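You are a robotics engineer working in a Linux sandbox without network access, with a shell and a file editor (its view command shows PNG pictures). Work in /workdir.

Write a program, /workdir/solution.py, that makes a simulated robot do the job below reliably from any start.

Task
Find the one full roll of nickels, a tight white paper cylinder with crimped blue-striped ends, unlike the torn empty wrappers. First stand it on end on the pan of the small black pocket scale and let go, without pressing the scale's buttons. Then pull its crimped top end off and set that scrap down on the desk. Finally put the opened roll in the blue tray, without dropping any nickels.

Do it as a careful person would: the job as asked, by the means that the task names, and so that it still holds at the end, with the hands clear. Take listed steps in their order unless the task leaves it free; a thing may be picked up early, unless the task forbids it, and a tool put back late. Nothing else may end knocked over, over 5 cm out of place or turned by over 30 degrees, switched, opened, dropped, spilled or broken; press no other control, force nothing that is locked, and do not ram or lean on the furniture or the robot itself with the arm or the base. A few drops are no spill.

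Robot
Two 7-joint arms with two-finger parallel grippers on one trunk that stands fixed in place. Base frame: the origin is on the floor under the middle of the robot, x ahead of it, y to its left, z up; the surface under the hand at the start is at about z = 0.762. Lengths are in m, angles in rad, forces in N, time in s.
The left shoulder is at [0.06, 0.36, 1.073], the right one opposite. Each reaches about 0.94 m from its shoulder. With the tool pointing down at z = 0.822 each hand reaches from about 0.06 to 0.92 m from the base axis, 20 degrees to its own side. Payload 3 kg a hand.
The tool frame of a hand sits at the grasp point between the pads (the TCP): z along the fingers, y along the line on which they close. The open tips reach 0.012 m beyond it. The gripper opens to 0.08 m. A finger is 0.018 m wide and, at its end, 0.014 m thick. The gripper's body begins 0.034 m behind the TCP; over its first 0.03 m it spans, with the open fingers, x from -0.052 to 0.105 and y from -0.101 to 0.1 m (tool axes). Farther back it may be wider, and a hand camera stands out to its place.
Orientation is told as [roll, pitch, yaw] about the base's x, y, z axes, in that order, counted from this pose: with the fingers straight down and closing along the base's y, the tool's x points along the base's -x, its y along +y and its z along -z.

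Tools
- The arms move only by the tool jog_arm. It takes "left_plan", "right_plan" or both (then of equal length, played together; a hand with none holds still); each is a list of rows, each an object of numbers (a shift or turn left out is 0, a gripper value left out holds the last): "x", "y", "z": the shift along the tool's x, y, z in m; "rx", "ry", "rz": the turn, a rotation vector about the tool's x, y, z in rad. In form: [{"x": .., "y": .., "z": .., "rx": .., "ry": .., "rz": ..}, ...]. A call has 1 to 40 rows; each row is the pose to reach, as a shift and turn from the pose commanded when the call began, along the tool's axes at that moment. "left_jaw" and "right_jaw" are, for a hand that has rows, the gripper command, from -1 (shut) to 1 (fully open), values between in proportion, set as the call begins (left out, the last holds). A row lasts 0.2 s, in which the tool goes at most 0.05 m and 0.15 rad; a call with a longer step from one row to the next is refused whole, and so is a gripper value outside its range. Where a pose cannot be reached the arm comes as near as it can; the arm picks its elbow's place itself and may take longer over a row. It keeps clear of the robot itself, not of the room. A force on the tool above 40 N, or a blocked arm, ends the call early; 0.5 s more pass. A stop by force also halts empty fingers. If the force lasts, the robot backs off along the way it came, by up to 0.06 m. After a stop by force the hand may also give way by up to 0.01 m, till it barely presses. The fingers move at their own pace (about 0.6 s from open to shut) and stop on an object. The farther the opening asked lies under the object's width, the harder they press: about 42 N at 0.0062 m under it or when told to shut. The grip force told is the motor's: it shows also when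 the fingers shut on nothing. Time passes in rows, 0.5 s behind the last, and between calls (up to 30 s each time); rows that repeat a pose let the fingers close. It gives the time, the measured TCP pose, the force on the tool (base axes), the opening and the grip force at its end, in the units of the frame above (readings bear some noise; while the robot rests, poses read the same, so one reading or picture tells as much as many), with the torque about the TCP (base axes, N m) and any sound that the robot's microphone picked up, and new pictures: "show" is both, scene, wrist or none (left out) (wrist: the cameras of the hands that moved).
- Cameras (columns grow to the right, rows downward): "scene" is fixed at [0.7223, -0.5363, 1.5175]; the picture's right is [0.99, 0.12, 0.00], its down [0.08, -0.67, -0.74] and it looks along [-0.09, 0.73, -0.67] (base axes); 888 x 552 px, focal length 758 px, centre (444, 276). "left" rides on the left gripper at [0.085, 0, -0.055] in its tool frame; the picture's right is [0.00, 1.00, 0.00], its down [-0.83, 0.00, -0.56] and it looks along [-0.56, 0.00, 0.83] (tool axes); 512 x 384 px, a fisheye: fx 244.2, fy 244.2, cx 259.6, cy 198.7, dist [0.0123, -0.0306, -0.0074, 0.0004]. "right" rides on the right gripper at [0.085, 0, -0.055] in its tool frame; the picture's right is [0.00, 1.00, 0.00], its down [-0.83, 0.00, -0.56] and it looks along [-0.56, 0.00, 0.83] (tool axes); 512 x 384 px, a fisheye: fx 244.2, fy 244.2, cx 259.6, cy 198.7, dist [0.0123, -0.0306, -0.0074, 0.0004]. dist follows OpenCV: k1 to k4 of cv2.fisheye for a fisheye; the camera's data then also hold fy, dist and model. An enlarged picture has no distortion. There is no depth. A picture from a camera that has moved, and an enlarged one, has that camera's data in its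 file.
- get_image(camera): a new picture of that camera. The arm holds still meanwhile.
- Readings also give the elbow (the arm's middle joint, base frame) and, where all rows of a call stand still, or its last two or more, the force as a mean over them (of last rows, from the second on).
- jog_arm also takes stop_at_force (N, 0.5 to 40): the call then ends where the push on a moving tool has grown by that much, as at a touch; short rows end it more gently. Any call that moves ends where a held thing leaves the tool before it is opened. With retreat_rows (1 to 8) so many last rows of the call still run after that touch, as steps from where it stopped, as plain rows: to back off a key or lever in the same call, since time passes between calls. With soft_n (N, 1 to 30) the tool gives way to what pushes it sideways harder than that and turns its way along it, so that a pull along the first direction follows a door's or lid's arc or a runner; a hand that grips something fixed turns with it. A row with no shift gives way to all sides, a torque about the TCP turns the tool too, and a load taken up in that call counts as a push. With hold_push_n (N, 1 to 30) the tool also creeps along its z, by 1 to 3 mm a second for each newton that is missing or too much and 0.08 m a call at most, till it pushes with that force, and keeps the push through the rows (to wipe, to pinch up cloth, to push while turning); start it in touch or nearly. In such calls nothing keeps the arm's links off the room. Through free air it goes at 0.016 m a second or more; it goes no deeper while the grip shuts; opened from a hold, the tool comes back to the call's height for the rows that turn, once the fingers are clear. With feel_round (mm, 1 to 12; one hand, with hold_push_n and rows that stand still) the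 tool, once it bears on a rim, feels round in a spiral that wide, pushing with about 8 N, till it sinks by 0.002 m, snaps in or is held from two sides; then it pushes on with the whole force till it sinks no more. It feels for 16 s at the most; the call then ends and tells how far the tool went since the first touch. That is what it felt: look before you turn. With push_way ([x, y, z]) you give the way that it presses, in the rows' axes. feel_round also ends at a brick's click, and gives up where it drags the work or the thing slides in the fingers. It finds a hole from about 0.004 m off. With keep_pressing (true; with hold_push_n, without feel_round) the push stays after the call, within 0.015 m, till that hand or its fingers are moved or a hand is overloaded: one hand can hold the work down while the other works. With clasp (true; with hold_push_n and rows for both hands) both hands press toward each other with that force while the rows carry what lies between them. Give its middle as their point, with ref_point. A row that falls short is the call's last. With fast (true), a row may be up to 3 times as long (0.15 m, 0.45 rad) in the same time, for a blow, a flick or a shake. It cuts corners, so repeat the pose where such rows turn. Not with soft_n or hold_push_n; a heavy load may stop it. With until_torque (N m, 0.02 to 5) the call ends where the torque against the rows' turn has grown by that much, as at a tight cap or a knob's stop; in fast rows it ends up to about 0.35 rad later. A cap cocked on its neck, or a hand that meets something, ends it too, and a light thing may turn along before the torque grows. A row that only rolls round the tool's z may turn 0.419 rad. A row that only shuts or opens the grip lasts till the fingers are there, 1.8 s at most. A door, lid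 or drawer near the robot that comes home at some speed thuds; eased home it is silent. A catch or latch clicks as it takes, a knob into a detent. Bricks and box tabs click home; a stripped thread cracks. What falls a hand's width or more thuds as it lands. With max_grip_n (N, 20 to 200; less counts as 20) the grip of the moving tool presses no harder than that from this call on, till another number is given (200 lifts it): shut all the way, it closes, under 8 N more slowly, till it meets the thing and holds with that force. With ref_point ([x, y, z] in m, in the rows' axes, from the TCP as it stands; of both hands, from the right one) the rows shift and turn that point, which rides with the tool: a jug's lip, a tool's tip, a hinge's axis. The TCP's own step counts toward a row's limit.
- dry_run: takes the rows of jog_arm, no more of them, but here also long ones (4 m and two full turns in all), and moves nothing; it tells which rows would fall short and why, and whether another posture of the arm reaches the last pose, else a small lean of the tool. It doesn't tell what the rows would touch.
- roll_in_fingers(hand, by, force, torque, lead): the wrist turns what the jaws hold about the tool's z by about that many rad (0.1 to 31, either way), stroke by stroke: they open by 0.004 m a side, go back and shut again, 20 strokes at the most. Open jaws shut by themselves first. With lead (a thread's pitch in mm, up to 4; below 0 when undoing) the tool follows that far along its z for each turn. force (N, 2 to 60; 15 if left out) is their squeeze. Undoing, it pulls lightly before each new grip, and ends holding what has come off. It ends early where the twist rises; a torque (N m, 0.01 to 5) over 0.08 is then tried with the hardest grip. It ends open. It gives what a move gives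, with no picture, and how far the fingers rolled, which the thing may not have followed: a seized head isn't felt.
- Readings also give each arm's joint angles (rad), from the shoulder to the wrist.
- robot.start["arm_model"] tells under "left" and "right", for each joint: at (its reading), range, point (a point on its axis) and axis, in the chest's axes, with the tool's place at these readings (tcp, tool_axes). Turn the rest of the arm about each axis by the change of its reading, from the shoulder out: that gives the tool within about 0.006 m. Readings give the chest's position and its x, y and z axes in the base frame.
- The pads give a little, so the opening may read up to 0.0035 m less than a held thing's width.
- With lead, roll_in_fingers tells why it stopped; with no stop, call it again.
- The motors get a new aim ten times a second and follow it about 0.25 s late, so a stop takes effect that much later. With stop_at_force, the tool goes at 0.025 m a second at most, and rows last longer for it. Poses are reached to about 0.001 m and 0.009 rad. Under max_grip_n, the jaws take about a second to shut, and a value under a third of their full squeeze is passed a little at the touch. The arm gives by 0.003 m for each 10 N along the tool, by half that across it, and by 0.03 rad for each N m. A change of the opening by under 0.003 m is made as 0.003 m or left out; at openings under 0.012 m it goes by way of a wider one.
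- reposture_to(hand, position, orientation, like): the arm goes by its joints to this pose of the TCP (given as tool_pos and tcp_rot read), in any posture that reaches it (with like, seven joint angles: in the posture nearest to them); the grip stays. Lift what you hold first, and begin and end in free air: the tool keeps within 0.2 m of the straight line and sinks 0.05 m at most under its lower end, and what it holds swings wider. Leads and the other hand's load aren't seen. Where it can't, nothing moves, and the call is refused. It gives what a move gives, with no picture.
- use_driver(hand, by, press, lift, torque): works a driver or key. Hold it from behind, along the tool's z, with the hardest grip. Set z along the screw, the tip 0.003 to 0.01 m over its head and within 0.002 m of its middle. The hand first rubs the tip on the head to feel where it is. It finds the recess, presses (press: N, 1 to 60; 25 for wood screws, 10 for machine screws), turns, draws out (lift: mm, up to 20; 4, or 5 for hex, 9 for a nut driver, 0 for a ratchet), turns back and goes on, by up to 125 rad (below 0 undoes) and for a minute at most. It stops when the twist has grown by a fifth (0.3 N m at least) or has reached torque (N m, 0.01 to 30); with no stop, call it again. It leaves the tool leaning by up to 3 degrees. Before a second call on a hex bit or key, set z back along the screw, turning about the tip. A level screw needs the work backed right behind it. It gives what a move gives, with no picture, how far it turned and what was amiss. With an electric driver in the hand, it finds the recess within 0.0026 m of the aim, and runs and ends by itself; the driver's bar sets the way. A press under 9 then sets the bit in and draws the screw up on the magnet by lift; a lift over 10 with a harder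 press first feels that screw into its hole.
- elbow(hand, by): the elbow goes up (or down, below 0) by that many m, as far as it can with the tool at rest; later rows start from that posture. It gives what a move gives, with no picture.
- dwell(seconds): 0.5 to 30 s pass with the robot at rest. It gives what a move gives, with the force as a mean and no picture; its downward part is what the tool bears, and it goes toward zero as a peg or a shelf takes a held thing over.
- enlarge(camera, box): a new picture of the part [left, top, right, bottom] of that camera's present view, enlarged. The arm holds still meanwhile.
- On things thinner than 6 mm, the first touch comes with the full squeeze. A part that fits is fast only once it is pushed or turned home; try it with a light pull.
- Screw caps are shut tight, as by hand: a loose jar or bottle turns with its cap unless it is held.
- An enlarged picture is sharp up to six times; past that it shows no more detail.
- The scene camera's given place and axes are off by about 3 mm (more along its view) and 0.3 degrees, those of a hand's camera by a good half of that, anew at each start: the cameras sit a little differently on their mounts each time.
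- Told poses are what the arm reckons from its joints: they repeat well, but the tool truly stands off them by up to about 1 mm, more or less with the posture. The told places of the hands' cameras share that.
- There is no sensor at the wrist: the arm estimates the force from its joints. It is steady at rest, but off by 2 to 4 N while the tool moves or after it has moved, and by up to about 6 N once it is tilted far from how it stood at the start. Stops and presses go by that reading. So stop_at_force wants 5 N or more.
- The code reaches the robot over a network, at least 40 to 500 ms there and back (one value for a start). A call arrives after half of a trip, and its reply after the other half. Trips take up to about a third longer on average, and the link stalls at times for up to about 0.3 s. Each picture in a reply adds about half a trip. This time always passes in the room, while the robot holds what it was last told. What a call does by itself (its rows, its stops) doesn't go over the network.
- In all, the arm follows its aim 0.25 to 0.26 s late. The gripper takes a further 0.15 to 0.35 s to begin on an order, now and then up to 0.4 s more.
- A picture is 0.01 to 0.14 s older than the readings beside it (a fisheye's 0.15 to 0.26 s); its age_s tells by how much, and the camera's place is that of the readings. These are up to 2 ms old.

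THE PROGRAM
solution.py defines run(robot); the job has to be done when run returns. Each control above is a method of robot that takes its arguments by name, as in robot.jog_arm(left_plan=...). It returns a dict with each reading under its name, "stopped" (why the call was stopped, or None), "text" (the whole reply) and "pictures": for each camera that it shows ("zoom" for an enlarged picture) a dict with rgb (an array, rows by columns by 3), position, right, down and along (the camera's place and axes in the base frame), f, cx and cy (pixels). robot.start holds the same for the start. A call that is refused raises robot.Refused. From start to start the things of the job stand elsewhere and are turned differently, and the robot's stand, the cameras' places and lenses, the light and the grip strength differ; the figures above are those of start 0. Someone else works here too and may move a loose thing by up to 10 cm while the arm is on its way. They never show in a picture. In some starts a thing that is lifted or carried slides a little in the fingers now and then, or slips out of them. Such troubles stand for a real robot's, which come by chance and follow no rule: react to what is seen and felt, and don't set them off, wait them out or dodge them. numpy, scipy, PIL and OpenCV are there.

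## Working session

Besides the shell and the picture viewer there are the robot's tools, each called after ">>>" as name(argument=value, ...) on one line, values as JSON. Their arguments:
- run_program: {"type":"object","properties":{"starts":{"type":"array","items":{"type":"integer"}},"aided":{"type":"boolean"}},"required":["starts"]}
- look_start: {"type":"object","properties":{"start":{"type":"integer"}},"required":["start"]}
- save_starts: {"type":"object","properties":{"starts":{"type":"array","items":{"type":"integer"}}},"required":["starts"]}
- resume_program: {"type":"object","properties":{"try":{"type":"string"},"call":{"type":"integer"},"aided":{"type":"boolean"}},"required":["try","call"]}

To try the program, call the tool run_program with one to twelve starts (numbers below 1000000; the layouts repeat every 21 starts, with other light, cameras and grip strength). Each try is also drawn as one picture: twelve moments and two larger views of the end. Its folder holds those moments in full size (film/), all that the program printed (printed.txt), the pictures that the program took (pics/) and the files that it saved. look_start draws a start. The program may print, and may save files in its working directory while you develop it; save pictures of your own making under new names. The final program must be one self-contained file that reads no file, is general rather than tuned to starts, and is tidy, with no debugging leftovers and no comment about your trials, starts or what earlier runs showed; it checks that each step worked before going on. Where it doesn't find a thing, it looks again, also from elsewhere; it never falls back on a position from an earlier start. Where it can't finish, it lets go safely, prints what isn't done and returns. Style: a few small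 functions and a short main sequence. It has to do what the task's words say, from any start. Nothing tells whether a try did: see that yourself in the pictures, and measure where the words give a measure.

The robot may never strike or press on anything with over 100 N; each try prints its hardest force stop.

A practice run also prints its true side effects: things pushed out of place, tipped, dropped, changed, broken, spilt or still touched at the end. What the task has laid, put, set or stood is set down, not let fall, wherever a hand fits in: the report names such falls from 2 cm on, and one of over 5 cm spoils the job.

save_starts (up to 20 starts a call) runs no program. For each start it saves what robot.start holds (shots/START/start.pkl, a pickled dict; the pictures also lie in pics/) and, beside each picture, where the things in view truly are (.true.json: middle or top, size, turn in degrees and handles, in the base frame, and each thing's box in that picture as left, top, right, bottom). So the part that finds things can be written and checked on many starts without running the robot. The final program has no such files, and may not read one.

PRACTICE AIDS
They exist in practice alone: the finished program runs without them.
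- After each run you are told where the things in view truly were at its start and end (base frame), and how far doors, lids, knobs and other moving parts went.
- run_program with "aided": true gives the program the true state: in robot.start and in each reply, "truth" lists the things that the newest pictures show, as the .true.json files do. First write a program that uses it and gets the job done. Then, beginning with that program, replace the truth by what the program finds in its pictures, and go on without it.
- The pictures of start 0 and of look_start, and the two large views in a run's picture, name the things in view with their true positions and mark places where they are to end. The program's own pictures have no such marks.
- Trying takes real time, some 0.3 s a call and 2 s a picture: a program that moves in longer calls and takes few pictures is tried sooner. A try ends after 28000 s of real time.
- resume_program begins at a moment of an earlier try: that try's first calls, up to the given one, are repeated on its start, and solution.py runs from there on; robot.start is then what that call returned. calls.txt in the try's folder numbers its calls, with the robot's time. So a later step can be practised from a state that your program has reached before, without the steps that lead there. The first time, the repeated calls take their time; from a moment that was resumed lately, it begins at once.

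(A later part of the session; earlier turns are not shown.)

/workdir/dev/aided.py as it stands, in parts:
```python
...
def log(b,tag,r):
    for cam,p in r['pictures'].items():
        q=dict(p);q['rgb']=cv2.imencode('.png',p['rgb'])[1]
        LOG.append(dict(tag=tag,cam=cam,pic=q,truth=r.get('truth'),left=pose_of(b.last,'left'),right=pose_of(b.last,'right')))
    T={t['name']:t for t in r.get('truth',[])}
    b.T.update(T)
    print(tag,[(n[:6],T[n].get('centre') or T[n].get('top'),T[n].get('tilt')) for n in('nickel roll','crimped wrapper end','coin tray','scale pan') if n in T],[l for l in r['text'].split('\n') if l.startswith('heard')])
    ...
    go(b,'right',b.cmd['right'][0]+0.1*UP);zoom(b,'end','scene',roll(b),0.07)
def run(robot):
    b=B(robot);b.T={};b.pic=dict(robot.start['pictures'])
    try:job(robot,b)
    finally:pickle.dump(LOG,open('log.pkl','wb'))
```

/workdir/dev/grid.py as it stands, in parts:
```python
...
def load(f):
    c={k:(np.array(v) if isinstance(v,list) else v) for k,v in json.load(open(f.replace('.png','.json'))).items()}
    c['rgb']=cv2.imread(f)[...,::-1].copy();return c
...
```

>>> run_program(starts=[0,2,3,4,5,6], aided=true)

```text
start 0: the program ran to its end; ended at 105 s after 70 calls; force stops 0; side effects: none; picture: runs/009_start0/film.png
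truly, at the start (base frame, m): nickel roll middle [0.873, -0.057, 0.803], turned -90.0 degrees; scale pan top [0.75, 0.17, 0.78], turned -90.0 degrees; coin tray middle [0.55, -0.023, 0.776], turned -88.0 degrees; nickel middle [0.648, -0.251, 0.763], turned -90.0 degrees; nickel middle [0.65, -0.31, 0.763], turned -80.0 degrees; nickel middle [0.651, -0.187, 0.763], turned -10.0 degrees; nickel middle [0.649, -0.163, 0.763], turned -5.0 degrees; nickel middle [0.648, -0.136, 0.763], turned -12.0 degrees; nickel middle [0.65, -0.377, 0.763], turned -100.0 degrees; nickel middle [0.646, -0.11, 0.763], turned -20.0 degrees; nickel middle [0.649, -0.4, 0.763], turned -75.0 degrees; focus ring middle [0.788, 0.34, 0.896], turned to 0.0 degrees (shut 0.0, open 180.0); small loupe lens middle [0.713, -0.328, 0.771], turned to -0.0 degrees (shut 0.0, open -170.0); folding loupe middle [0.72, -0.319, 0.771], turned -90.0 degrees; nickel middle [0.644, -0.086, 0.763], turned -15.0 degrees; nickel middle [0.649, -0.423, 0.763], turned -85.0 degrees
truly, at the end (base frame, m): nickel roll middle [0.55, -0.023, 0.807], turned -21.0 degrees; scale pan top [0.75, 0.17, 0.78], turned -90.0 degrees; coin tray middle [0.55, -0.023, 0.776], turned -88.0 degrees; nickel middle [0.644, -0.086, 0.763], turned -15.0 degrees; nickel middle [0.646, -0.11, 0.763], turned -20.0 degrees; nickel middle [0.648, -0.136, 0.763], turned -12.0 degrees; crimped wrapper end middle [0.5, 0.202, 0.767], turned -21.0 degrees; scale tare button middle [0.678, 0.142, 0.775], slid to -0.0 (shut 0.0, open 0.002); scale power button middle [0.678, 0.198, 0.775], slid to -0.0 (shut 0.0, open 0.002); focus ring middle [0.788, 0.34, 0.896], turned to 0.0 degrees (shut 0.0, open 180.0); coin case lid middle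 [0.569, 0.485, 0.785], turned to -0.0 degrees (shut 0.0, open 105.0); nickel middle [0.602, 0.469, 0.773], turned -70.0 degrees; microscope power button middle [0.742, 0.285, 0.777], slid to -0.0 (shut 0.0, open 0.002); pocket scale middle [0.73, 0.17, 0.767], turned -90.0 degrees; coin case middle [0.57, 0.485, 0.77], turned -90.0 degrees; scale pan middle [0.75, 0.17, 0.779], slid to 0.0 (shut 0.0, open 0.003)
truly, parts that move: focus ring turns from 0 (shut) to 180 (open) degrees: 0 at the start, 0 to 0 on the way, 0 at the end; small loupe lens turns from 0 (shut) to -170 (open) degrees: -0 at the start, -0 to -0 on the way, -0 at the end; large loupe lens turns from 0 (shut) to -170 (open) degrees: -145 at the start, -145 to -145 on the way, -145 at the end; scale power button slides from 0 (shut) to 2 (open) mm: -0 at the start, -0 to -0 on the way, -0 at the end; scale tare button slides from 0 (shut) to 2 (open) mm: -0 at the start, -0 to -0 on the way, -0 at the end; scale pan slides from 0 (shut) to 3 (open) mm: 0 at the start, 0 to 3 on the way, 0 at the end; coin case lid turns from 0 (shut) to 105 (open) degrees: -0 at the start, -0 to -0 on the way, -0 at the end; microscope power button slides from 0 (shut) to 2 (open) mm: -0 at the start, -0 to -0 on the way, -0 at the end
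.0]
   ['heard: pop']
   gap left 0.0224 42.2 70.1
   gap left 0.0224 42.2 71.8
pulled:left [('nickel', [0.55, 0.0, 0.869], 0), ('crimpe', [0.55, 0.04, 0.927], 0), ('coin t', [0.55, -0.023, 0.776], 1), ('scale ', [0.75, 0.17, 0.779], None)] []
pulled:right [('nickel', [0.55, 0.0, 0.869], 0), ('crimpe', [0.55, 0.04, 0.927], 0), ('coin t', [0.55, -0.023, 0.776], 1), ('scale ', [0.75, 0.17, 0.779], None)] []
   gap left 0.0224 42.4 75.3
scrap_above [('nickel', [0.55, 0.0, 0.869], 0), ('crimpe', [0.5, 0.199, 0.852], 17), ('coin t', [0.55, -0.023, 0.776], 1), ('scale ', [0.75, 0.17, 0.779], None)] []
   gap left 0.0224 41.5 77.5
  !! left [0.5   0.2   0.774] [0.0002 0.0001 0.0064] stopped in row 10 (left hand): the force on the tool changed by as much as was asked; the commanded pose now lies on the row's line, as far along as the tool got
   gap left 0.0224 42.3 80.5
scrap:left [('nickel', [0.55, 0.0, 0.869], 0), ('crimpe', [0.5, 0.202, 0.767], 0), ('coin t', [0.55, -0.023, 0.776], 1), ('scale ', [0.75, 0.17, 0.779], None)] []
tray [('nickel', [0.55, 0.0, 0.869], 0), ('crimpe', [0.5, 0.202, 0.767], 0), ('coin t', [0.55, -0.023, 0.776], 1), ('scale ', [0.75, 0.17, 0.779], None)] []
tray [('nickel', [0.55, 0.0, 0.869], 0), ('crimpe', [0.5, 0.202, 0.767], 0), ('coin t', [0.55, -0.023, 0.776], 1), ('scale ', [0.75, 0.17, 0.779], None)] []
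tray [('nickel', [0.55, 0.0, 0.869], 0), ('crimpe', [0.5, 0.202, 0.767], 0), ('coin t', [0.55, -0.023, 0.776], 1), ('scale ', [0.75, 0.17, 0.779], None)] []
   gap right 0.0231 41.9 92.5
tray_above:right [('nickel', [0.549, -0.023, 0.847], 0), ('crimpe', [0.5, 0.202, 0.767], 0), ('coin t', [0.55, -0.023, 0.776], 1), ('scale ', [0.75, 0.17, 0.779], None)] []
tray_above [('nickel', [0.549, -0.023, 0.847], 0), ('crimpe', [0.5, 0.202, 0.767], 0), ('coin t', [0.55, -0.023, 0.776], 1), ('scale ', [0.75, 0.17, 0.779], None)] []
   gap right 0.0231 41.7 95.4
  !! right [ 0.551 -0.028  0.803] [-0.0005 -0.0005  0.0077] stopped in row 9 (right hand): the force on the tool changed by as much as was asked; the commanded pose now lies on the row's line, as far along as the tool got
   gap right 0.0231 41.7 98.0
tray_stands:right [('nickel', [0.55, -0.023, 0.807], 1), ('crimpe', [0.5, 0.202, 0.767], 0), ('coin t', [0.55, -0.023, 0.776], 1), ('scale ', [0.75, 0.17, 0.779], None)] []
end:scene [('nickel', [0.55, -0.023, 0.807], 1), ('crimpe', [0.5, 0.202, 0.767], 0), ('coin t', [0.55, -0.023, 0.776], 1), ('scale ', [0.75, 0.17, 0.779], None)] []

start 2: the program ran to its end; ended at 101 s after 70 calls; force stops 0; side effects: none; picture: runs/009_start2/film.png
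truly, at the start (base frame, m): nickel roll middle [0.873, -0.057, 0.803], turned -90.0 degrees; scale pan top [0.75, 0.17, 0.78], turned -90.0 degrees; coin tray middle [0.531, -0.128, 0.776], turned 83.0 degrees; nickel middle [0.648, -0.251, 0.763], turned -90.0 degrees; nickel middle [0.65, -0.31, 0.763], turned -80.0 degrees; nickel middle [0.651, -0.187, 0.763], turned -10.0 degrees; nickel middle [0.649, -0.163, 0.763], turned -5.0 degrees; nickel middle [0.648, -0.136, 0.763], turned -12.0 degrees; nickel middle [0.65, -0.377, 0.763], turned -100.0 degrees; nickel middle [0.646, -0.11, 0.763], turned -20.0 degrees; nickel middle [0.649, -0.4, 0.763], turned -75.0 degrees; small loupe lens middle [0.713, -0.328, 0.771], turned to -0.0 degrees (shut 0.0, open -170.0); nickel middle [0.644, -0.086, 0.763], turned -15.0 degrees; folding loupe middle [0.72, -0.319, 0.771], turned -90.0 degrees; nickel middle [0.649, -0.423, 0.763], turned -85.0 degrees; large loupe lens middle [0.734, -0.287, 0.771], turned to -145.0 degrees (shut 0.0, open -170.0)
truly, at the end (base frame, m): nickel roll middle [0.531, -0.128, 0.806], turned -21.0 degrees; scale pan top [0.75, 0.17, 0.78], turned -90.0 degrees; coin tray middle [0.531, -0.128, 0.776], turned 83.0 degrees; nickel middle [0.649, -0.163, 0.763], turned -5.0 degrees; nickel middle [0.651, -0.187, 0.763], turned -10.0 degrees; nickel middle [0.648, -0.136, 0.763], turned -12.0 degrees; nickel middle [0.646, -0.11, 0.763], turned -20.0 degrees; nickel middle [0.648, -0.251, 0.763], turned -90.0 degrees; nickel middle [0.644, -0.086, 0.763], turned -15.0 degrees; crimped wrapper end middle [0.501, 0.202, 0.767], turned -22.0 degrees; scale power button middle [0.678, 0.198, 0.775], slid to -0.0 (shut 0.0, open 0.002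); scale tare button middle [0.678, 0.142, 0.775], slid to -0.0 (shut 0.0, open 0.002); focus ring middle [0.788, 0.34, 0.896], turned to 0.0 degrees (shut 0.0, open 180.0); coin case lid middle [0.569, 0.485, 0.785], turned to -0.0 degrees (shut 0.0, open 105.0); nickel middle [0.602, 0.469, 0.773], turned -70.0 degrees; microscope power button middle [0.742, 0.285, 0.777], slid to -0.0 (shut 0.0, open 0.002)
truly, parts that move: small loupe lens turns from 0 (shut) to -170 (open) degrees: -0 at the start, -0 to -0 on the way, -0 at the end; large loupe lens turns from 0 (shut) to -170 (open) degrees: -145 at the start, -145 to -145 on the way, -145 at the end; scale tare button slides from 0 (shut) to 2 (open) mm: -0 at the start, -0 to -0 on the way, -0 at the end; scale power button slides from 0 (shut) to 2 (open) mm: -0 at the start, -0 to -0 on the way, -0 at the end; scale pan slides from 0 (shut) to 3 (open) mm: 0 at the start, 0 to 3.2 on the way, 0 at the end; focus ring turns from 0 (shut) to 180 (open) degrees: 0 at the start, 0 to 0 on the way, 0 at the end; coin case lid turns from 0 (shut) to 105 (open) degrees: -0 at the start, -0 to -0 on the way, -0 at the end; microscope power button slides from 0 (shut) to 2 (open) mm: -0 at the start, -0 to -0 on the way, -0 at the end
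.0223 30.0 68.0
   gap left 0.0223 29.6 69.6
pulled:left [('nickel', [0.55, 0.001, 0.871], 0), ('crimpe', [0.549, 0.042, 0.929], 0), ('coin t', [0.531, -0.128, 0.776], 0), ('scale ', [0.75, 0.17, 0.779], None)] []
pulled:right [('nickel', [0.55, 0.001, 0.871], 0), ('crimpe', [0.55, 0.041, 0.929], 0), ('coin t', [0.531, -0.128, 0.776], 0), ('scale ', [0.75, 0.17, 0.779], None)] []
   gap left 0.0223 30.2 72.9
scrap_above [('nickel', [0.55, 0.001, 0.871], 0), ('crimpe', [0.5, 0.2, 0.852], 17), ('coin t', [0.531, -0.128, 0.776], 0), ('scale ', [0.75, 0.17, 0.779], None)] []
   gap left 0.0223 30.0 74.9
  !! left [0.5   0.2   0.774] [0.0011 0.0004 0.0071] stopped in row 10 (left hand): the force on the tool changed by as much as was asked; the commanded pose now lies on the row's line, as far along as the tool got
   gap left 0.0223 29.9 77.8
scrap:left [('nickel', [0.55, 0.001, 0.871], 0), ('crimpe', [0.501, 0.202, 0.767], 0), ('coin t', [0.531, -0.128, 0.776], 0), ('scale ', [0.75, 0.17, 0.779], None)] []
tray [('nickel', [0.55, 0.001, 0.871], 0), ('crimpe', [0.501, 0.202, 0.767], 0), ('coin t', [0.531, -0.128, 0.776], 0), ('scale ', [0.75, 0.17, 0.779], None)] []
tray [('nickel', [0.55, 0.001, 0.871], 0), ('crimpe', [0.501, 0.202, 0.767], 0), ('coin t', [0.531, -0.128, 0.776], 0), ('scale ', [0.75, 0.17, 0.779], None)] []
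tray [('nickel', [0.55, 0.001, 0.871], 0), ('crimpe', [0.501, 0.202, 0.767], 0), ('coin t', [0.531, -0.128, 0.776], 0), ('scale ', [0.75, 0.17, 0.779], None)] []
   gap right 0.023 30.0 89.9
tray_above:right [('nickel', [0.53, -0.128, 0.848], 0), ('crimpe', [0.501, 0.202, 0.767], 0), ('coin t', [0.531, -0.128, 0.776], 0), ('scale ', [0.75, 0.17, 0.78], None)] []
tray_above [('nickel', [0.53, -0.128, 0.848], 0), ('crimpe', [0.501, 0.202, 0.767], 0), ('coin t', [0.531, -0.128, 0.776], 0), ('scale ', [0.75, 0.17, 0.78], None)] []
   gap right 0.023 29.8 92.5
  !! right [ 0.532 -0.134  0.8  ] [-0.0006 -0.0003  0.0105] stopped in row 8 (right hand): the force on the tool changed by as much as was asked; the commanded pose now lies on the row's line, as far along as the tool got
   gap right 0.023 30.0 95.0
tray_stands:right [('nickel', [0.531, -0.128, 0.806], 0), ('crimpe', [0.501, 0.202, 0.767], 0), ('coin t', [0.531, -0.128, 0.776], 0), ('scale ', [0.75, 0.17, 0.78], None)] []
end:scene [('nickel', [0.531, -0.128, 0.806], 0), ('crimpe', [0.501, 0.202, 0.767], 0), ('coin t', [0.531, -0.128, 0.776], 0), ('scale ', [0.75, 0.17, 0.78], None)] []

start 3: the program ran to its end; ended at 83 s after 70 calls; force stops 0; side effects: none; picture: runs/009_start3/film.png
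truly, at the start (base frame, m): nickel roll middle [0.873, -0.007, 0.803], turned -90.0 degrees; scale pan top [0.75, 0.22, 0.78], turned -90.0 degrees; coin tray middle [0.54, -0.068, 0.776], turned 99.0 degrees; nickel middle [0.648, -0.201, 0.763], turned -90.0 degrees; nickel middle [0.651, -0.137, 0.763], turned -10.0 degrees; nickel middle [0.65, -0.26, 0.763], turned -80.0 degrees; nickel middle [0.649, -0.113, 0.763], turned -5.0 degrees; nickel middle [0.648, -0.086, 0.763], turned -12.0 degrees; scale power button middle [0.678, 0.248, 0.775], slid to -0.0 (shut 0.0, open 0.002); scale tare button middle [0.678, 0.192, 0.775], slid to -0.0 (shut 0.0, open 0.002); nickel middle [0.65, -0.327, 0.763], turned -100.0 degrees; nickel middle [0.646, -0.06, 0.763], turned -20.0 degrees; small loupe lens middle [0.713, -0.278, 0.771], turned to -0.0 degrees (shut 0.0, open -170.0); folding loupe middle [0.72, -0.269, 0.771], turned -90.0 degrees; large loupe lens middle [0.734, -0.237, 0.771], turned to -145.0 degrees (shut 0.0, open -170.0); nickel middle [0.649, -0.35, 0.763], turned -75.0 degrees
truly, at the end (base frame, m): nickel roll middle [0.54, -0.068, 0.806], turned -25.0 degrees; scale pan top [0.75, 0.22, 0.78], turned -90.0 degrees; coin tray middle [0.54, -0.068, 0.776], turned 99.0 degrees; nickel middle [0.649, -0.113, 0.763], turned -5.0 degrees; nickel middle [0.651, -0.137, 0.763], turned -10.0 degrees; nickel middle [0.648, -0.086, 0.763], turned -12.0 degrees; nickel middle [0.646, -0.06, 0.763], turned -20.0 degrees; nickel middle [0.644, -0.036, 0.763], turned -15.0 degrees; nickel middle [0.648, -0.201, 0.763], turned -90.0 degrees; nickel middle [0.65, -0.26, 0.763], turned -80.0 degrees; crimped wrapper end middle [0.5, 0.252, 0.767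], turned -25.0 degrees; large loupe lens middle [0.734, -0.237, 0.771], turned to -145.0 degrees (shut 0.0, open -170.0); folding loupe middle [0.72, -0.269, 0.771], turned -90.0 degrees; nickel middle [0.65, -0.327, 0.763], turned -100.0 degrees; scale power button middle [0.678, 0.248, 0.775], slid to -0.0 (shut 0.0, open 0.002); scale tare button middle [0.678, 0.192, 0.775], slid to -0.0 (shut 0.0, open 0.002)
truly, parts that move: scale power button slides from 0 (shut) to 2 (open) mm: -0 at the start, -0 to -0 on the way, -0 at the end; scale tare button slides from 0 (shut) to 2 (open) mm: -0 at the start, -0 to -0 on the way, -0 at the end; small loupe lens turns from 0 (shut) to -170 (open) degrees: -0 at the start, -0 to -0 on the way, -0 at the end; large loupe lens turns from 0 (shut) to -170 (open) degrees: -145 at the start, -145 to -145 on the way, -145 at the end; scale pan slides from 0 (shut) to 3 (open) mm: 0 at the start, 0 to 3 on the way, 0 at the end; microscope power button slides from 0 (shut) to 2 (open) mm: -0 at the start, -0 to -0 on the way, -0 at the end; focus ring turns from 0 (shut) to 180 (open) degrees: 0 at the start, 0 to 0 on the way, 0 at the end; coin case lid turns from 0 (shut) to 105 (open) degrees: -0 at the start, -0 to -0 on the way, -0 at the end
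ard: pop']
   gap left 0.0221 40.8 55.6
   gap left 0.0221 41.1 57.2
pulled:left [('nickel', [0.549, 0.001, 0.87], 0), ('crimpe', [0.55, 0.042, 0.929], 0), ('coin t', [0.54, -0.068, 0.776], 1), ('scale ', [0.75, 0.22, 0.779], None)] []
pulled:right [('nickel', [0.549, 0.001, 0.87], 0), ('crimpe', [0.55, 0.041, 0.929], 0), ('coin t', [0.54, -0.068, 0.776], 1), ('scale ', [0.75, 0.22, 0.779], None)] []
   gap left 0.0221 41.1 59.9
scrap_above [('nickel', [0.549, 0.001, 0.87], 0), ('crimpe', [0.5, 0.25, 0.853], 17), ('coin t', [0.54, -0.068, 0.776], 1), ('scale ', [0.75, 0.22, 0.779], None)] []
   gap left 0.0221 40.7 61.5
  !! left [0.5   0.25  0.774] [0.0002 0.0002 0.0055] stopped in row 10 (left hand): the force on the tool changed by as much as was asked; the commanded pose now lies on the row's line, as far along as the tool got
   gap left 0.0221 41.2 64.1
scrap:left [('nickel', [0.549, 0.001, 0.871], 0), ('crimpe', [0.5, 0.252, 0.767], 0), ('coin t', [0.54, -0.068, 0.776], 1), ('scale ', [0.75, 0.22, 0.779], None)] []
tray [('nickel', [0.549, 0.001, 0.871], 0), ('crimpe', [0.5, 0.252, 0.767], 0), ('coin t', [0.54, -0.068, 0.776], 1), ('scale ', [0.75, 0.22, 0.779], None)] []
tray [('nickel', [0.549, 0.001, 0.87], 0), ('crimpe', [0.5, 0.252, 0.767], 0), ('coin t', [0.54, -0.068, 0.776], 1), ('scale ', [0.75, 0.22, 0.779], None)] []
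tray [('nickel', [0.549, 0.001, 0.87], 0), ('crimpe', [0.5, 0.252, 0.767], 0), ('coin t', [0.54, -0.068, 0.776], 1), ('scale ', [0.75, 0.22, 0.779], None)] []
   gap right 0.0229 41.3 74.0
tray_above:right [('nickel', [0.54, -0.068, 0.847], 0), ('crimpe', [0.5, 0.252, 0.767], 0), ('coin t', [0.54, -0.068, 0.776], 1), ('scale ', [0.75, 0.22, 0.78], None)] []
tray_above [('nickel', [0.54, -0.068, 0.847], 0), ('crimpe', [0.5, 0.252, 0.767], 0), ('coin t', [0.54, -0.068, 0.776], 1), ('scale ', [0.75, 0.22, 0.78], None)] []
   gap right 0.0229 41.2 75.9
  !! right [ 0.541 -0.074  0.802] [-0.0011  0.0003  0.0083] stopped in row 8 (right hand): the force on the tool changed by as much as was asked; the commanded pose now lies on the row's line, as far along as the tool got
   gap right 0.0229 40.6 78.2
tray_stands:right [('nickel', [0.54, -0.068, 0.806], 1), ('crimpe', [0.5, 0.252, 0.767], 0), ('coin t', [0.54, -0.068, 0.776], 1), ('scale ', [0.75, 0.22, 0.78], None)] []
end:scene [('nickel', [0.54, -0.068, 0.806], 1), ('crimpe', [0.5, 0.252, 0.767], 0), ('coin t', [0.54, -0.068, 0.776], 1), ('scale ', [0.75, 0.22, 0.78], None)] []

start 4: the program ran to its end; ended at 119 s after 70 calls; force stops 0; side effects: none; picture: runs/009_start4/film.png
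truly, at the start (base frame, m): nickel roll middle [0.873, -0.107, 0.803], turned -90.0 degrees; scale pan top [0.75, 0.12, 0.78], turned -90.0 degrees; coin tray middle [0.555, -0.197, 0.776], turned -76.0 degrees; focus ring middle [0.788, 0.29, 0.896], turned to 0.0 degrees (shut 0.0, open 180.0); coin microscope middle [0.8, 0.29, 0.896], turned -90.0 degrees; microscope power button middle [0.742, 0.235, 0.777], slid to -0.0 (shut 0.0, open 0.002); scale power button middle [0.678, 0.148, 0.775], slid to -0.0 (shut 0.0, open 0.002); nickel middle [0.602, 0.419, 0.773], turned -70.0 degrees; scale pan middle [0.75, 0.12, 0.779], slid to 0.0 (shut 0.0, open 0.003); scale tare button middle [0.678, 0.092, 0.775], slid to -0.0 (shut 0.0, open 0.002); coin case lid middle [0.569, 0.435, 0.785], turned to -0.0 degrees (shut 0.0, open 105.0); pocket scale middle [0.73, 0.12, 0.767], turned -90.0 degrees; nickel middle [0.602, 0.451, 0.773], turned -80.0 degrees; coin case middle [0.57, 0.435, 0.77], turned -90.0 degrees; nickel middle [0.648, -0.301, 0.763], turned -90.0 degrees; nickel middle [0.65, -0.237, 0.763], turned -10.0 degrees
truly, at the end (base frame, m): nickel roll middle [0.555, -0.197, 0.806], turned -18.0 degrees; scale pan top [0.75, 0.12, 0.78], turned -90.0 degrees; coin tray middle [0.555, -0.197, 0.776], turned -76.0 degrees; nickel middle [0.65, -0.237, 0.763], turned -10.0 degrees; nickel middle [0.649, -0.213, 0.763], turned -5.0 degrees; nickel middle [0.648, -0.301, 0.763], turned -90.0 degrees; nickel middle [0.648, -0.186, 0.763], turned -12.0 degrees; nickel middle [0.646, -0.16, 0.763], turned -20.0 degrees; nickel middle [0.644, -0.136, 0.763], turned -15.0 degrees; nickel middle [0.65, -0.36, 0.763], turned -80.0 degrees; crimped wrapper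 end middle [0.5, 0.153, 0.767], turned -19.0 degrees; coin case lid middle [0.569, 0.435, 0.785], turned to -0.0 degrees (shut 0.0, open 105.0); focus ring middle [0.788, 0.29, 0.896], turned to 0.0 degrees (shut 0.0, open 180.0); nickel middle [0.602, 0.419, 0.773], turned -70.0 degrees; scale power button middle [0.678, 0.148, 0.775], slid to -0.0 (shut 0.0, open 0.002); coin case middle [0.57, 0.435, 0.77], turned -90.0 degrees
truly, parts that move: focus ring turns from 0 (shut) to 180 (open) degrees: 0 at the start, 0 to 0 on the way, 0 at the end; microscope power button slides from 0 (shut) to 2 (open) mm: -0 at the start, -0 to -0 on the way, -0 at the end; scale power button slides from 0 (shut) to 2 (open) mm: -0 at the start, -0 to -0 on the way, -0 at the end; scale pan slides from 0 (shut) to 3 (open) mm: 0 at the start, 0 to 2.9 on the way, 0 at the end; scale tare button slides from 0 (shut) to 2 (open) mm: -0 at the start, -0 to -0 on the way, -0 at the end; coin case lid turns from 0 (shut) to 105 (open) degrees: -0 at the start, -0 to -0 on the way, -0 at the end; large loupe lens turns from 0 (shut) to -170 (open) degrees: -145 at the start, -145 to -145 on the way, -145 at the end
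 23.8 77.9
   gap left 0.0227 24.0 79.7
pulled:left [('nickel', [0.549, 0.001, 0.869], 0), ('crimpe', [0.549, 0.041, 0.927], 0), ('coin t', [0.555, -0.197, 0.776], 1), ('scale ', [0.75, 0.12, 0.779], None)] []
pulled:right [('nickel', [0.549, 0.001, 0.869], 0), ('crimpe', [0.549, 0.041, 0.927], 0), ('coin t', [0.555, -0.197, 0.776], 1), ('scale ', [0.75, 0.12, 0.779], None)] []
   gap left 0.0227 23.8 83.5
scrap_above [('nickel', [0.549, 0.001, 0.869], 0), ('crimpe', [0.5, 0.149, 0.851], 17), ('coin t', [0.555, -0.197, 0.776], 1), ('scale ', [0.75, 0.12, 0.779], None)] []
   gap left 0.0227 24.0 86.0
  !! left [0.5   0.15  0.774] [-0.0002  0.0005  0.0063] stopped in row 10 (left hand): the force on the tool changed by as much as was asked; the commanded pose now lies on the row's line, as far along as the tool got
   gap left 0.0227 24.4 89.1
scrap:left [('nickel', [0.549, 0.002, 0.869], 0), ('crimpe', [0.5, 0.153, 0.767], 0), ('coin t', [0.555, -0.197, 0.776], 1), ('scale ', [0.75, 0.12, 0.779], None)] []
tray [('nickel', [0.549, 0.001, 0.869], 0), ('crimpe', [0.5, 0.153, 0.767], 0), ('coin t', [0.555, -0.197, 0.776], 1), ('scale ', [0.75, 0.12, 0.779], None)] []
tray [('nickel', [0.549, 0.001, 0.869], 0), ('crimpe', [0.5, 0.153, 0.767], 0), ('coin t', [0.555, -0.197, 0.776], 1), ('scale ', [0.75, 0.12, 0.779], None)] []
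tray [('nickel', [0.549, 0.001, 0.869], 0), ('crimpe', [0.5, 0.153, 0.767], 0), ('coin t', [0.555, -0.197, 0.776], 1), ('scale ', [0.75, 0.12, 0.779], None)] []
   gap right 0.0233 24.2 104.6
tray_above:right [('nickel', [0.554, -0.196, 0.847], 0), ('crimpe', [0.5, 0.153, 0.767], 0), ('coin t', [0.555, -0.197, 0.776], 1), ('scale ', [0.75, 0.12, 0.78], None)] []
tray_above [('nickel', [0.554, -0.196, 0.847], 0), ('crimpe', [0.5, 0.153, 0.767], 0), ('coin t', [0.555, -0.197, 0.776], 1), ('scale ', [0.75, 0.12, 0.78], None)] []
   gap right 0.0233 24.1 108.1
  !! right [ 0.557 -0.204  0.803] [-0.0008  0.0009  0.0084] stopped in row 9 (right hand): the force on the tool changed by as much as was asked; the commanded pose now lies on the row's line, as far along as the tool got
   gap right 0.0233 24.1 110.9
tray_stands:right [('nickel', [0.555, -0.197, 0.806], 1), ('crimpe', [0.5, 0.153, 0.767], 0), ('coin t', [0.555, -0.197, 0.776], 1), ('scale ', [0.75, 0.12, 0.78], None)] []
end:scene [('nickel', [0.555, -0.197, 0.806], 1), ('crimpe', [0.5, 0.153, 0.767], 0), ('coin t', [0.555, -0.197, 0.776], 1), ('scale ', [0.75, 0.12, 0.78], None)] []

start 5: the program ran to its end; ended at 94 s after 70 calls; force stops 0; side effects: none; picture: runs/009_start5/film.png
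truly, at the start (base frame, m): nickel roll middle [0.873, -0.057, 0.803], turned -90.0 degrees; scale pan top [0.75, 0.17, 0.78], turned -90.0 degrees; coin tray middle [0.554, -0.141, 0.776], turned -3.0 degrees; focus ring middle [0.788, 0.34, 0.896], turned to 0.0 degrees (shut 0.0, open 180.0); scale power button middle [0.678, 0.198, 0.775], slid to -0.0 (shut 0.0, open 0.002); scale tare button middle [0.678, 0.142, 0.775], slid to -0.0 (shut 0.0, open 0.002); coin microscope middle [0.8, 0.34, 0.896], turned -90.0 degrees; scale pan middle [0.75, 0.17, 0.779], slid to 0.0 (shut 0.0, open 0.003); pocket scale middle [0.73, 0.17, 0.767], turned -90.0 degrees; microscope power button middle [0.742, 0.285, 0.777], slid to -0.0 (shut 0.0, open 0.002); nickel middle [0.65, -0.31, 0.763], turned -80.0 degrees; nickel middle [0.648, -0.251, 0.763], turned -90.0 degrees; nickel middle [0.65, -0.377, 0.763], turned -100.0 degrees; small loupe lens middle [0.713, -0.328, 0.771], turned to -0.0 degrees (shut 0.0, open -170.0); folding loupe middle [0.72, -0.319, 0.771], turned -90.0 degrees; nickel middle [0.649, -0.4, 0.763], turned -75.0 degrees
truly, at the end (base frame, m): nickel roll middle [0.554, -0.141, 0.807], turned -21.0 degrees; scale pan top [0.75, 0.17, 0.78], turned -90.0 degrees; coin tray middle [0.554, -0.141, 0.776], turned -3.0 degrees; nickel middle [0.651, -0.187, 0.763], turned -10.0 degrees; nickel middle [0.649, -0.163, 0.763], turned -5.0 degrees; nickel middle [0.648, -0.136, 0.763], turned -12.0 degrees; nickel middle [0.648, -0.251, 0.763], turned -90.0 degrees; nickel middle [0.646, -0.11, 0.763], turned -20.0 degrees; nickel middle [0.644, -0.086, 0.763], turned -15.0 degrees; crimped wrapper end middle [0.5, 0.202, 0.767], turned -22.0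 degrees; scale power button middle [0.678, 0.198, 0.775], slid to -0.0 (shut 0.0, open 0.002); scale tare button middle [0.678, 0.142, 0.775], slid to -0.0 (shut 0.0, open 0.002); focus ring middle [0.788, 0.34, 0.896], turned to 0.0 degrees (shut 0.0, open 180.0); coin case lid middle [0.569, 0.485, 0.785], turned to -0.0 degrees (shut 0.0, open 105.0); nickel middle [0.602, 0.469, 0.773], turned -70.0 degrees; microscope power button middle [0.742, 0.285, 0.777], slid to -0.0 (shut 0.0, open 0.002)
truly, parts that move: focus ring turns from 0 (shut) to 180 (open) degrees: 0 at the start, 0 to 0 on the way, 0 at the end; scale power button slides from 0 (shut) to 2 (open) mm: -0 at the start, -0 to -0 on the way, -0 at the end; scale tare button slides from 0 (shut) to 2 (open) mm: -0 at the start, -0 to -0 on the way, -0 at the end; scale pan slides from 0 (shut) to 3 (open) mm: 0 at the start, 0 to 2.6 on the way, 0 at the end; microscope power button slides from 0 (shut) to 2 (open) mm: -0 at the start, -0 to -0 on the way, -0 at the end; small loupe lens turns from 0 (shut) to -170 (open) degrees: -0 at the start, -0 to -0 on the way, -0 at the end; large loupe lens turns from 0 (shut) to -170 (open) degrees: -145 at the start, -145 to -145 on the way, -145 at the end; coin case lid turns from 0 (shut) to 105 (open) degrees: -0 at the start, -0 to -0 on the way, -0 at the end
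0222 38.3 62.2
   gap left 0.0222 38.0 63.7
pulled:left [('nickel', [0.551, -0.001, 0.87], 0), ('crimpe', [0.55, 0.039, 0.928], 1), ('coin t', [0.554, -0.141, 0.776], 0), ('scale ', [0.75, 0.17, 0.779], None)] []
pulled:right [('nickel', [0.551, -0.001, 0.87], 0), ('crimpe', [0.55, 0.039, 0.928], 1), ('coin t', [0.554, -0.141, 0.776], 0), ('scale ', [0.75, 0.17, 0.779], None)] []
   gap left 0.0222 38.4 66.7
scrap_above [('nickel', [0.551, -0.001, 0.87], 0), ('crimpe', [0.499, 0.199, 0.852], 17), ('coin t', [0.554, -0.141, 0.776], 0), ('scale ', [0.75, 0.17, 0.779], None)] []
   gap left 0.0222 38.1 68.6
  !! left [0.5   0.2   0.774] [-0.0001 -0.0001  0.0063] stopped in row 9 (left hand): the force on the tool changed by as much as was asked; the commanded pose now lies on the row's line, as far along as the tool got
   gap left 0.0222 38.5 71.2
scrap:left [('nickel', [0.551, -0.001, 0.87], 0), ('crimpe', [0.5, 0.202, 0.767], 0), ('coin t', [0.554, -0.141, 0.776], 0), ('scale ', [0.75, 0.17, 0.779], None)] []
tray [('nickel', [0.551, -0.001, 0.87], 0), ('crimpe', [0.5, 0.202, 0.767], 0), ('coin t', [0.554, -0.141, 0.776], 0), ('scale ', [0.75, 0.17, 0.779], None)] []
tray [('nickel', [0.551, -0.001, 0.87], 0), ('crimpe', [0.5, 0.202, 0.767], 0), ('coin t', [0.554, -0.141, 0.776], 0), ('scale ', [0.75, 0.17, 0.779], None)] []
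tray [('nickel', [0.551, -0.001, 0.87], 0), ('crimpe', [0.5, 0.202, 0.767], 0), ('coin t', [0.554, -0.141, 0.776], 0), ('scale ', [0.75, 0.17, 0.779], None)] []
   gap right 0.0232 38.5 83.2
tray_above:right [('nickel', [0.554, -0.141, 0.846], 0), ('crimpe', [0.5, 0.202, 0.767], 0), ('coin t', [0.554, -0.141, 0.776], 0), ('scale ', [0.75, 0.17, 0.78], None)] []
tray_above [('nickel', [0.554, -0.141, 0.846], 0), ('crimpe', [0.5, 0.202, 0.767], 0), ('coin t', [0.554, -0.141, 0.776], 0), ('scale ', [0.75, 0.17, 0.78], None)] []
   gap right 0.0232 37.8 85.6
  !! right [ 0.553 -0.145  0.803] [ 0.0004 -0.0004  0.0069] stopped in row 8 (right hand): the force on the tool changed by as much as was asked; the commanded pose now lies on the row's line, as far along as the tool got
   gap right 0.0232 38.2 87.9
tray_stands:right [('nickel', [0.554, -0.141, 0.807], 0), ('crimpe', [0.5, 0.202, 0.767], 0), ('coin t', [0.554, -0.141, 0.776], 0), ('scale ', [0.75, 0.17, 0.78], None)] []
end:scene [('nickel', [0.554, -0.141, 0.807], 0), ('crimpe', [0.5, 0.202, 0.767], 0), ('coin t', [0.554, -0.141, 0.776], 0), ('scale ', [0.75, 0.17, 0.78], None)] []

start 6: the program ran to its end; ended at 112 s after 70 calls; force stops 0; side effects: none; picture: runs/009_start6/film.png
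truly, at the start (base frame, m): nickel roll middle [0.873, -0.057, 0.803], turned -90.0 degrees; scale pan top [0.75, 0.17, 0.78], turned -90.0 degrees; coin tray middle [0.584, -0.014, 0.777], turned 174.0 degrees; focus ring middle [0.788, 0.34, 0.896], turned to 0.0 degrees (shut 0.0, open 180.0); coin microscope middle [0.8, 0.34, 0.896], turned -90.0 degrees; scale power button middle [0.678, 0.198, 0.775], slid to -0.0 (shut 0.0, open 0.002); microscope power button middle [0.742, 0.285, 0.777], slid to -0.0 (shut 0.0, open 0.002); scale tare button middle [0.678, 0.142, 0.775], slid to -0.0 (shut 0.0, open 0.002); scale pan middle [0.75, 0.17, 0.779], slid to 0.0 (shut 0.0, open 0.003); pocket scale middle [0.73, 0.17, 0.767], turned -90.0 degrees; nickel middle [0.649, -0.163, 0.763], turned -5.0 degrees; nickel middle [0.651, -0.187, 0.763], turned -10.0 degrees; nickel middle [0.648, -0.136, 0.763], turned -12.0 degrees; nickel middle [0.646, -0.11, 0.763], turned -20.0 degrees; nickel middle [0.648, -0.251, 0.763], turned -90.0 degrees; nickel middle [0.644, -0.086, 0.763], turned -15.0 degrees
truly, at the end (base frame, m): nickel roll middle [0.583, -0.013, 0.807], turned -22.0 degrees; scale pan top [0.75, 0.17, 0.78], turned -90.0 degrees; coin tray middle [0.584, -0.014, 0.777], turned 174.0 degrees; nickel middle [0.644, -0.086, 0.763], turned -15.0 degrees; nickel middle [0.646, -0.11, 0.763], turned -20.0 degrees; nickel middle [0.648, -0.136, 0.763], turned -12.0 degrees; nickel middle [0.649, -0.163, 0.763], turned -5.0 degrees; nickel middle [0.651, -0.187, 0.763], turned -10.0 degrees; crimped wrapper end middle [0.5, 0.202, 0.767], turned -22.0 degrees; scale tare button middle [0.678, 0.142, 0.775], slid to -0.0 (shut 0.0, open 0.002); scale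 power button middle [0.678, 0.198, 0.775], slid to -0.0 (shut 0.0, open 0.002); focus ring middle [0.788, 0.34, 0.896], turned to 0.0 degrees (shut 0.0, open 180.0); pocket scale middle [0.73, 0.17, 0.767], turned -90.0 degrees; scale pan middle [0.75, 0.17, 0.779], slid to 0.0 (shut 0.0, open 0.003); coin case lid middle [0.569, 0.485, 0.785], turned to -0.0 degrees (shut 0.0, open 105.0); microscope power button middle [0.742, 0.285, 0.777], slid to -0.0 (shut 0.0, open 0.002)
truly, parts that move: focus ring turns from 0 (shut) to 180 (open) degrees: 0 at the start, 0 to 0 on the way, 0 at the end; scale power button slides from 0 (shut) to 2 (open) mm: -0 at the start, -0 to -0 on the way, -0 at the end; microscope power button slides from 0 (shut) to 2 (open) mm: -0 at the start, -0 to -0 on the way, -0 at the end; scale tare button slides from 0 (shut) to 2 (open) mm: -0 at the start, -0 to -0 on the way, -0 at the end; scale pan slides from 0 (shut) to 3 (open) mm: 0 at the start, 0 to 3.1 on the way, 0 at the end; large loupe lens turns from 0 (shut) to -170 (open) degrees: -145 at the start, -145 to -145 on the way, -145 at the end; coin case lid turns from 0 (shut) to 105 (open) degrees: -0 at the start, -0 to -0 on the way, -0 at the end; small loupe lens turns from 0 (shut) to -170 (open) degrees: -0 at the start, -0 to -0 on the way, -0 at the end
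eard: pop']
   gap left 0.0224 33.2 75.0
   gap left 0.0224 32.5 76.7
pulled:left [('nickel', [0.55, 0.0, 0.87], 0), ('crimpe', [0.549, 0.04, 0.928], 1), ('coin t', [0.584, -0.014, 0.777], 1), ('scale ', [0.75, 0.17, 0.779], None)] []
pulled:right [('nickel', [0.55, 0.0, 0.87], 0), ('crimpe', [0.549, 0.04, 0.928], 1), ('coin t', [0.584, -0.014, 0.777], 1), ('scale ', [0.75, 0.17, 0.779], None)] []
   gap left 0.0224 33.2 80.7
scrap_above [('nickel', [0.55, 0.0, 0.87], 0), ('crimpe', [0.5, 0.2, 0.852], 17), ('coin t', [0.584, -0.014, 0.777], 1), ('scale ', [0.75, 0.17, 0.779], None)] []
   gap left 0.0224 33.1 83.1
  !! left [0.5   0.2   0.774] [ 0.0003 -0.0006  0.0068] stopped in row 9 (left hand): the force on the tool changed by as much as was asked; the commanded pose now lies on the row's line, as far along as the tool got
   gap left 0.0224 33.3 85.9
scrap:left [('nickel', [0.55, 0.0, 0.87], 0), ('crimpe', [0.5, 0.202, 0.767], 0), ('coin t', [0.584, -0.014, 0.777], 1), ('scale ', [0.75, 0.17, 0.779], None)] []
tray [('nickel', [0.55, 0.0, 0.87], 0), ('crimpe', [0.5, 0.202, 0.767], 0), ('coin t', [0.584, -0.014, 0.777], 1), ('scale ', [0.75, 0.17, 0.779], None)] []
tray [('nickel', [0.55, 0.0, 0.87], 0), ('crimpe', [0.5, 0.202, 0.767], 0), ('coin t', [0.584, -0.014, 0.777], 1), ('scale ', [0.75, 0.17, 0.779], None)] []
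tray [('nickel', [0.55, 0.0, 0.87], 0), ('crimpe', [0.5, 0.202, 0.767], 0), ('coin t', [0.584, -0.014, 0.777], 1), ('scale ', [0.75, 0.17, 0.779], None)] []
   gap right 0.0231 32.2 99.0
tray_above:right [('nickel', [0.584, -0.015, 0.847], 0), ('crimpe', [0.5, 0.202, 0.767], 0), ('coin t', [0.584, -0.014, 0.777], 1), ('scale ', [0.75, 0.17, 0.779], None)] []
tray_above [('nickel', [0.584, -0.015, 0.847], 0), ('crimpe', [0.5, 0.202, 0.767], 0), ('coin t', [0.584, -0.014, 0.777], 1), ('scale ', [0.75, 0.17, 0.779], None)] []
   gap right 0.0231 32.5 102.2
  !! right [ 0.584 -0.018  0.802] [-0.0007  0.0008  0.0103] stopped in row 8 (right hand): the force on the tool changed by as much as was asked; the commanded pose now lies on the row's line, as far along as the tool got
   gap right 0.0231 32.7 104.8
tray_stands:right [('nickel', [0.583, -0.013, 0.807], 1), ('crimpe', [0.5, 0.202, 0.767], 0), ('coin t', [0.584, -0.014, 0.777], 1), ('scale ', [0.75, 0.17, 0.779], None)] []
end:scene [('nickel', [0.583, -0.013, 0.807], 1), ('crimpe', [0.5, 0.202, 0.767], 0), ('coin t', [0.584, -0.014, 0.777], 1), ('scale ', [0.75, 0.17, 0.779], None)] []
```

```bash
cd /workdir; cat > dev/track.py <<'E'
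import sys,pickle,numpy as np
np.set_printoptions(precision=1,suppress=True,linewidth=220)
for d in sys.argv[1:]:
    L=pickle.load(open(d+'/log.pkl','rb'));last={};out=[]
    prev=None
    for e in L:
        T={t['name']:t for t in e['truth'] or []}
        for n in('coin tray','scale pan'):
            if n in T:
                c=np.array(T[n].get('centre') or T[n]['top'])[:2]
                if n in last and np.linalg.norm(c-last[n])>0.004:out.append(f"{e['tag']} MOVED {n} {1000*(c-last[n])} yaw {T[n].get('yaw')}")
                last[n]=c
        t=e['tag'].split(':')[0]
        if 'nickel roll' in T:
            r=T['nickel roll'];c=np.array(r['centre']);p,R=e['right']
            held=t in('mat_lifted','pan_above','pan_lifted','meet','meet2','pulled','scrap_above','scrap','tray','tray_above')
            v=R.T@(c-p) if held else c
            if prev and prev[0]==held and (np.linalg.norm(v-prev[1])>0.0022 or abs(r['tilt']-prev[2])>2):out.append(f"{t} {'SLID' if held else 'MOVED'} {1000*(v-prev[1])} tilt {prev[2]}->{r['tilt']} at {np.round(c*1000)}")
            if t.endswith('lifted') and (np.linalg.norm(v)>0.02):out.append(f'{t} off {v*1000}')
            prev=(held,v,r['tilt'])
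    print(d,out)
E
python3 dev/track.py runs/009_start*
python3 - <<'E'
s=open('dev/aided.py').read()
s=s.replace("def run(robot):\n","def run(robot):\n    import sys;sys.stdout=open('out.txt','w',buffering=1)\n")
open('dev/aided.py','w').write(s)
E
cat dev/lib0.py dev/aided.py > solution.py
```

```text
runs/009_start0 []
runs/009_start2 []
runs/009_start3 []
runs/009_start4 []
runs/009_start5 ['meet SLID [-0.  -2.1 -1.3] tilt 0->0 at [551.  -1. 870.]']
runs/009_start6 []
```

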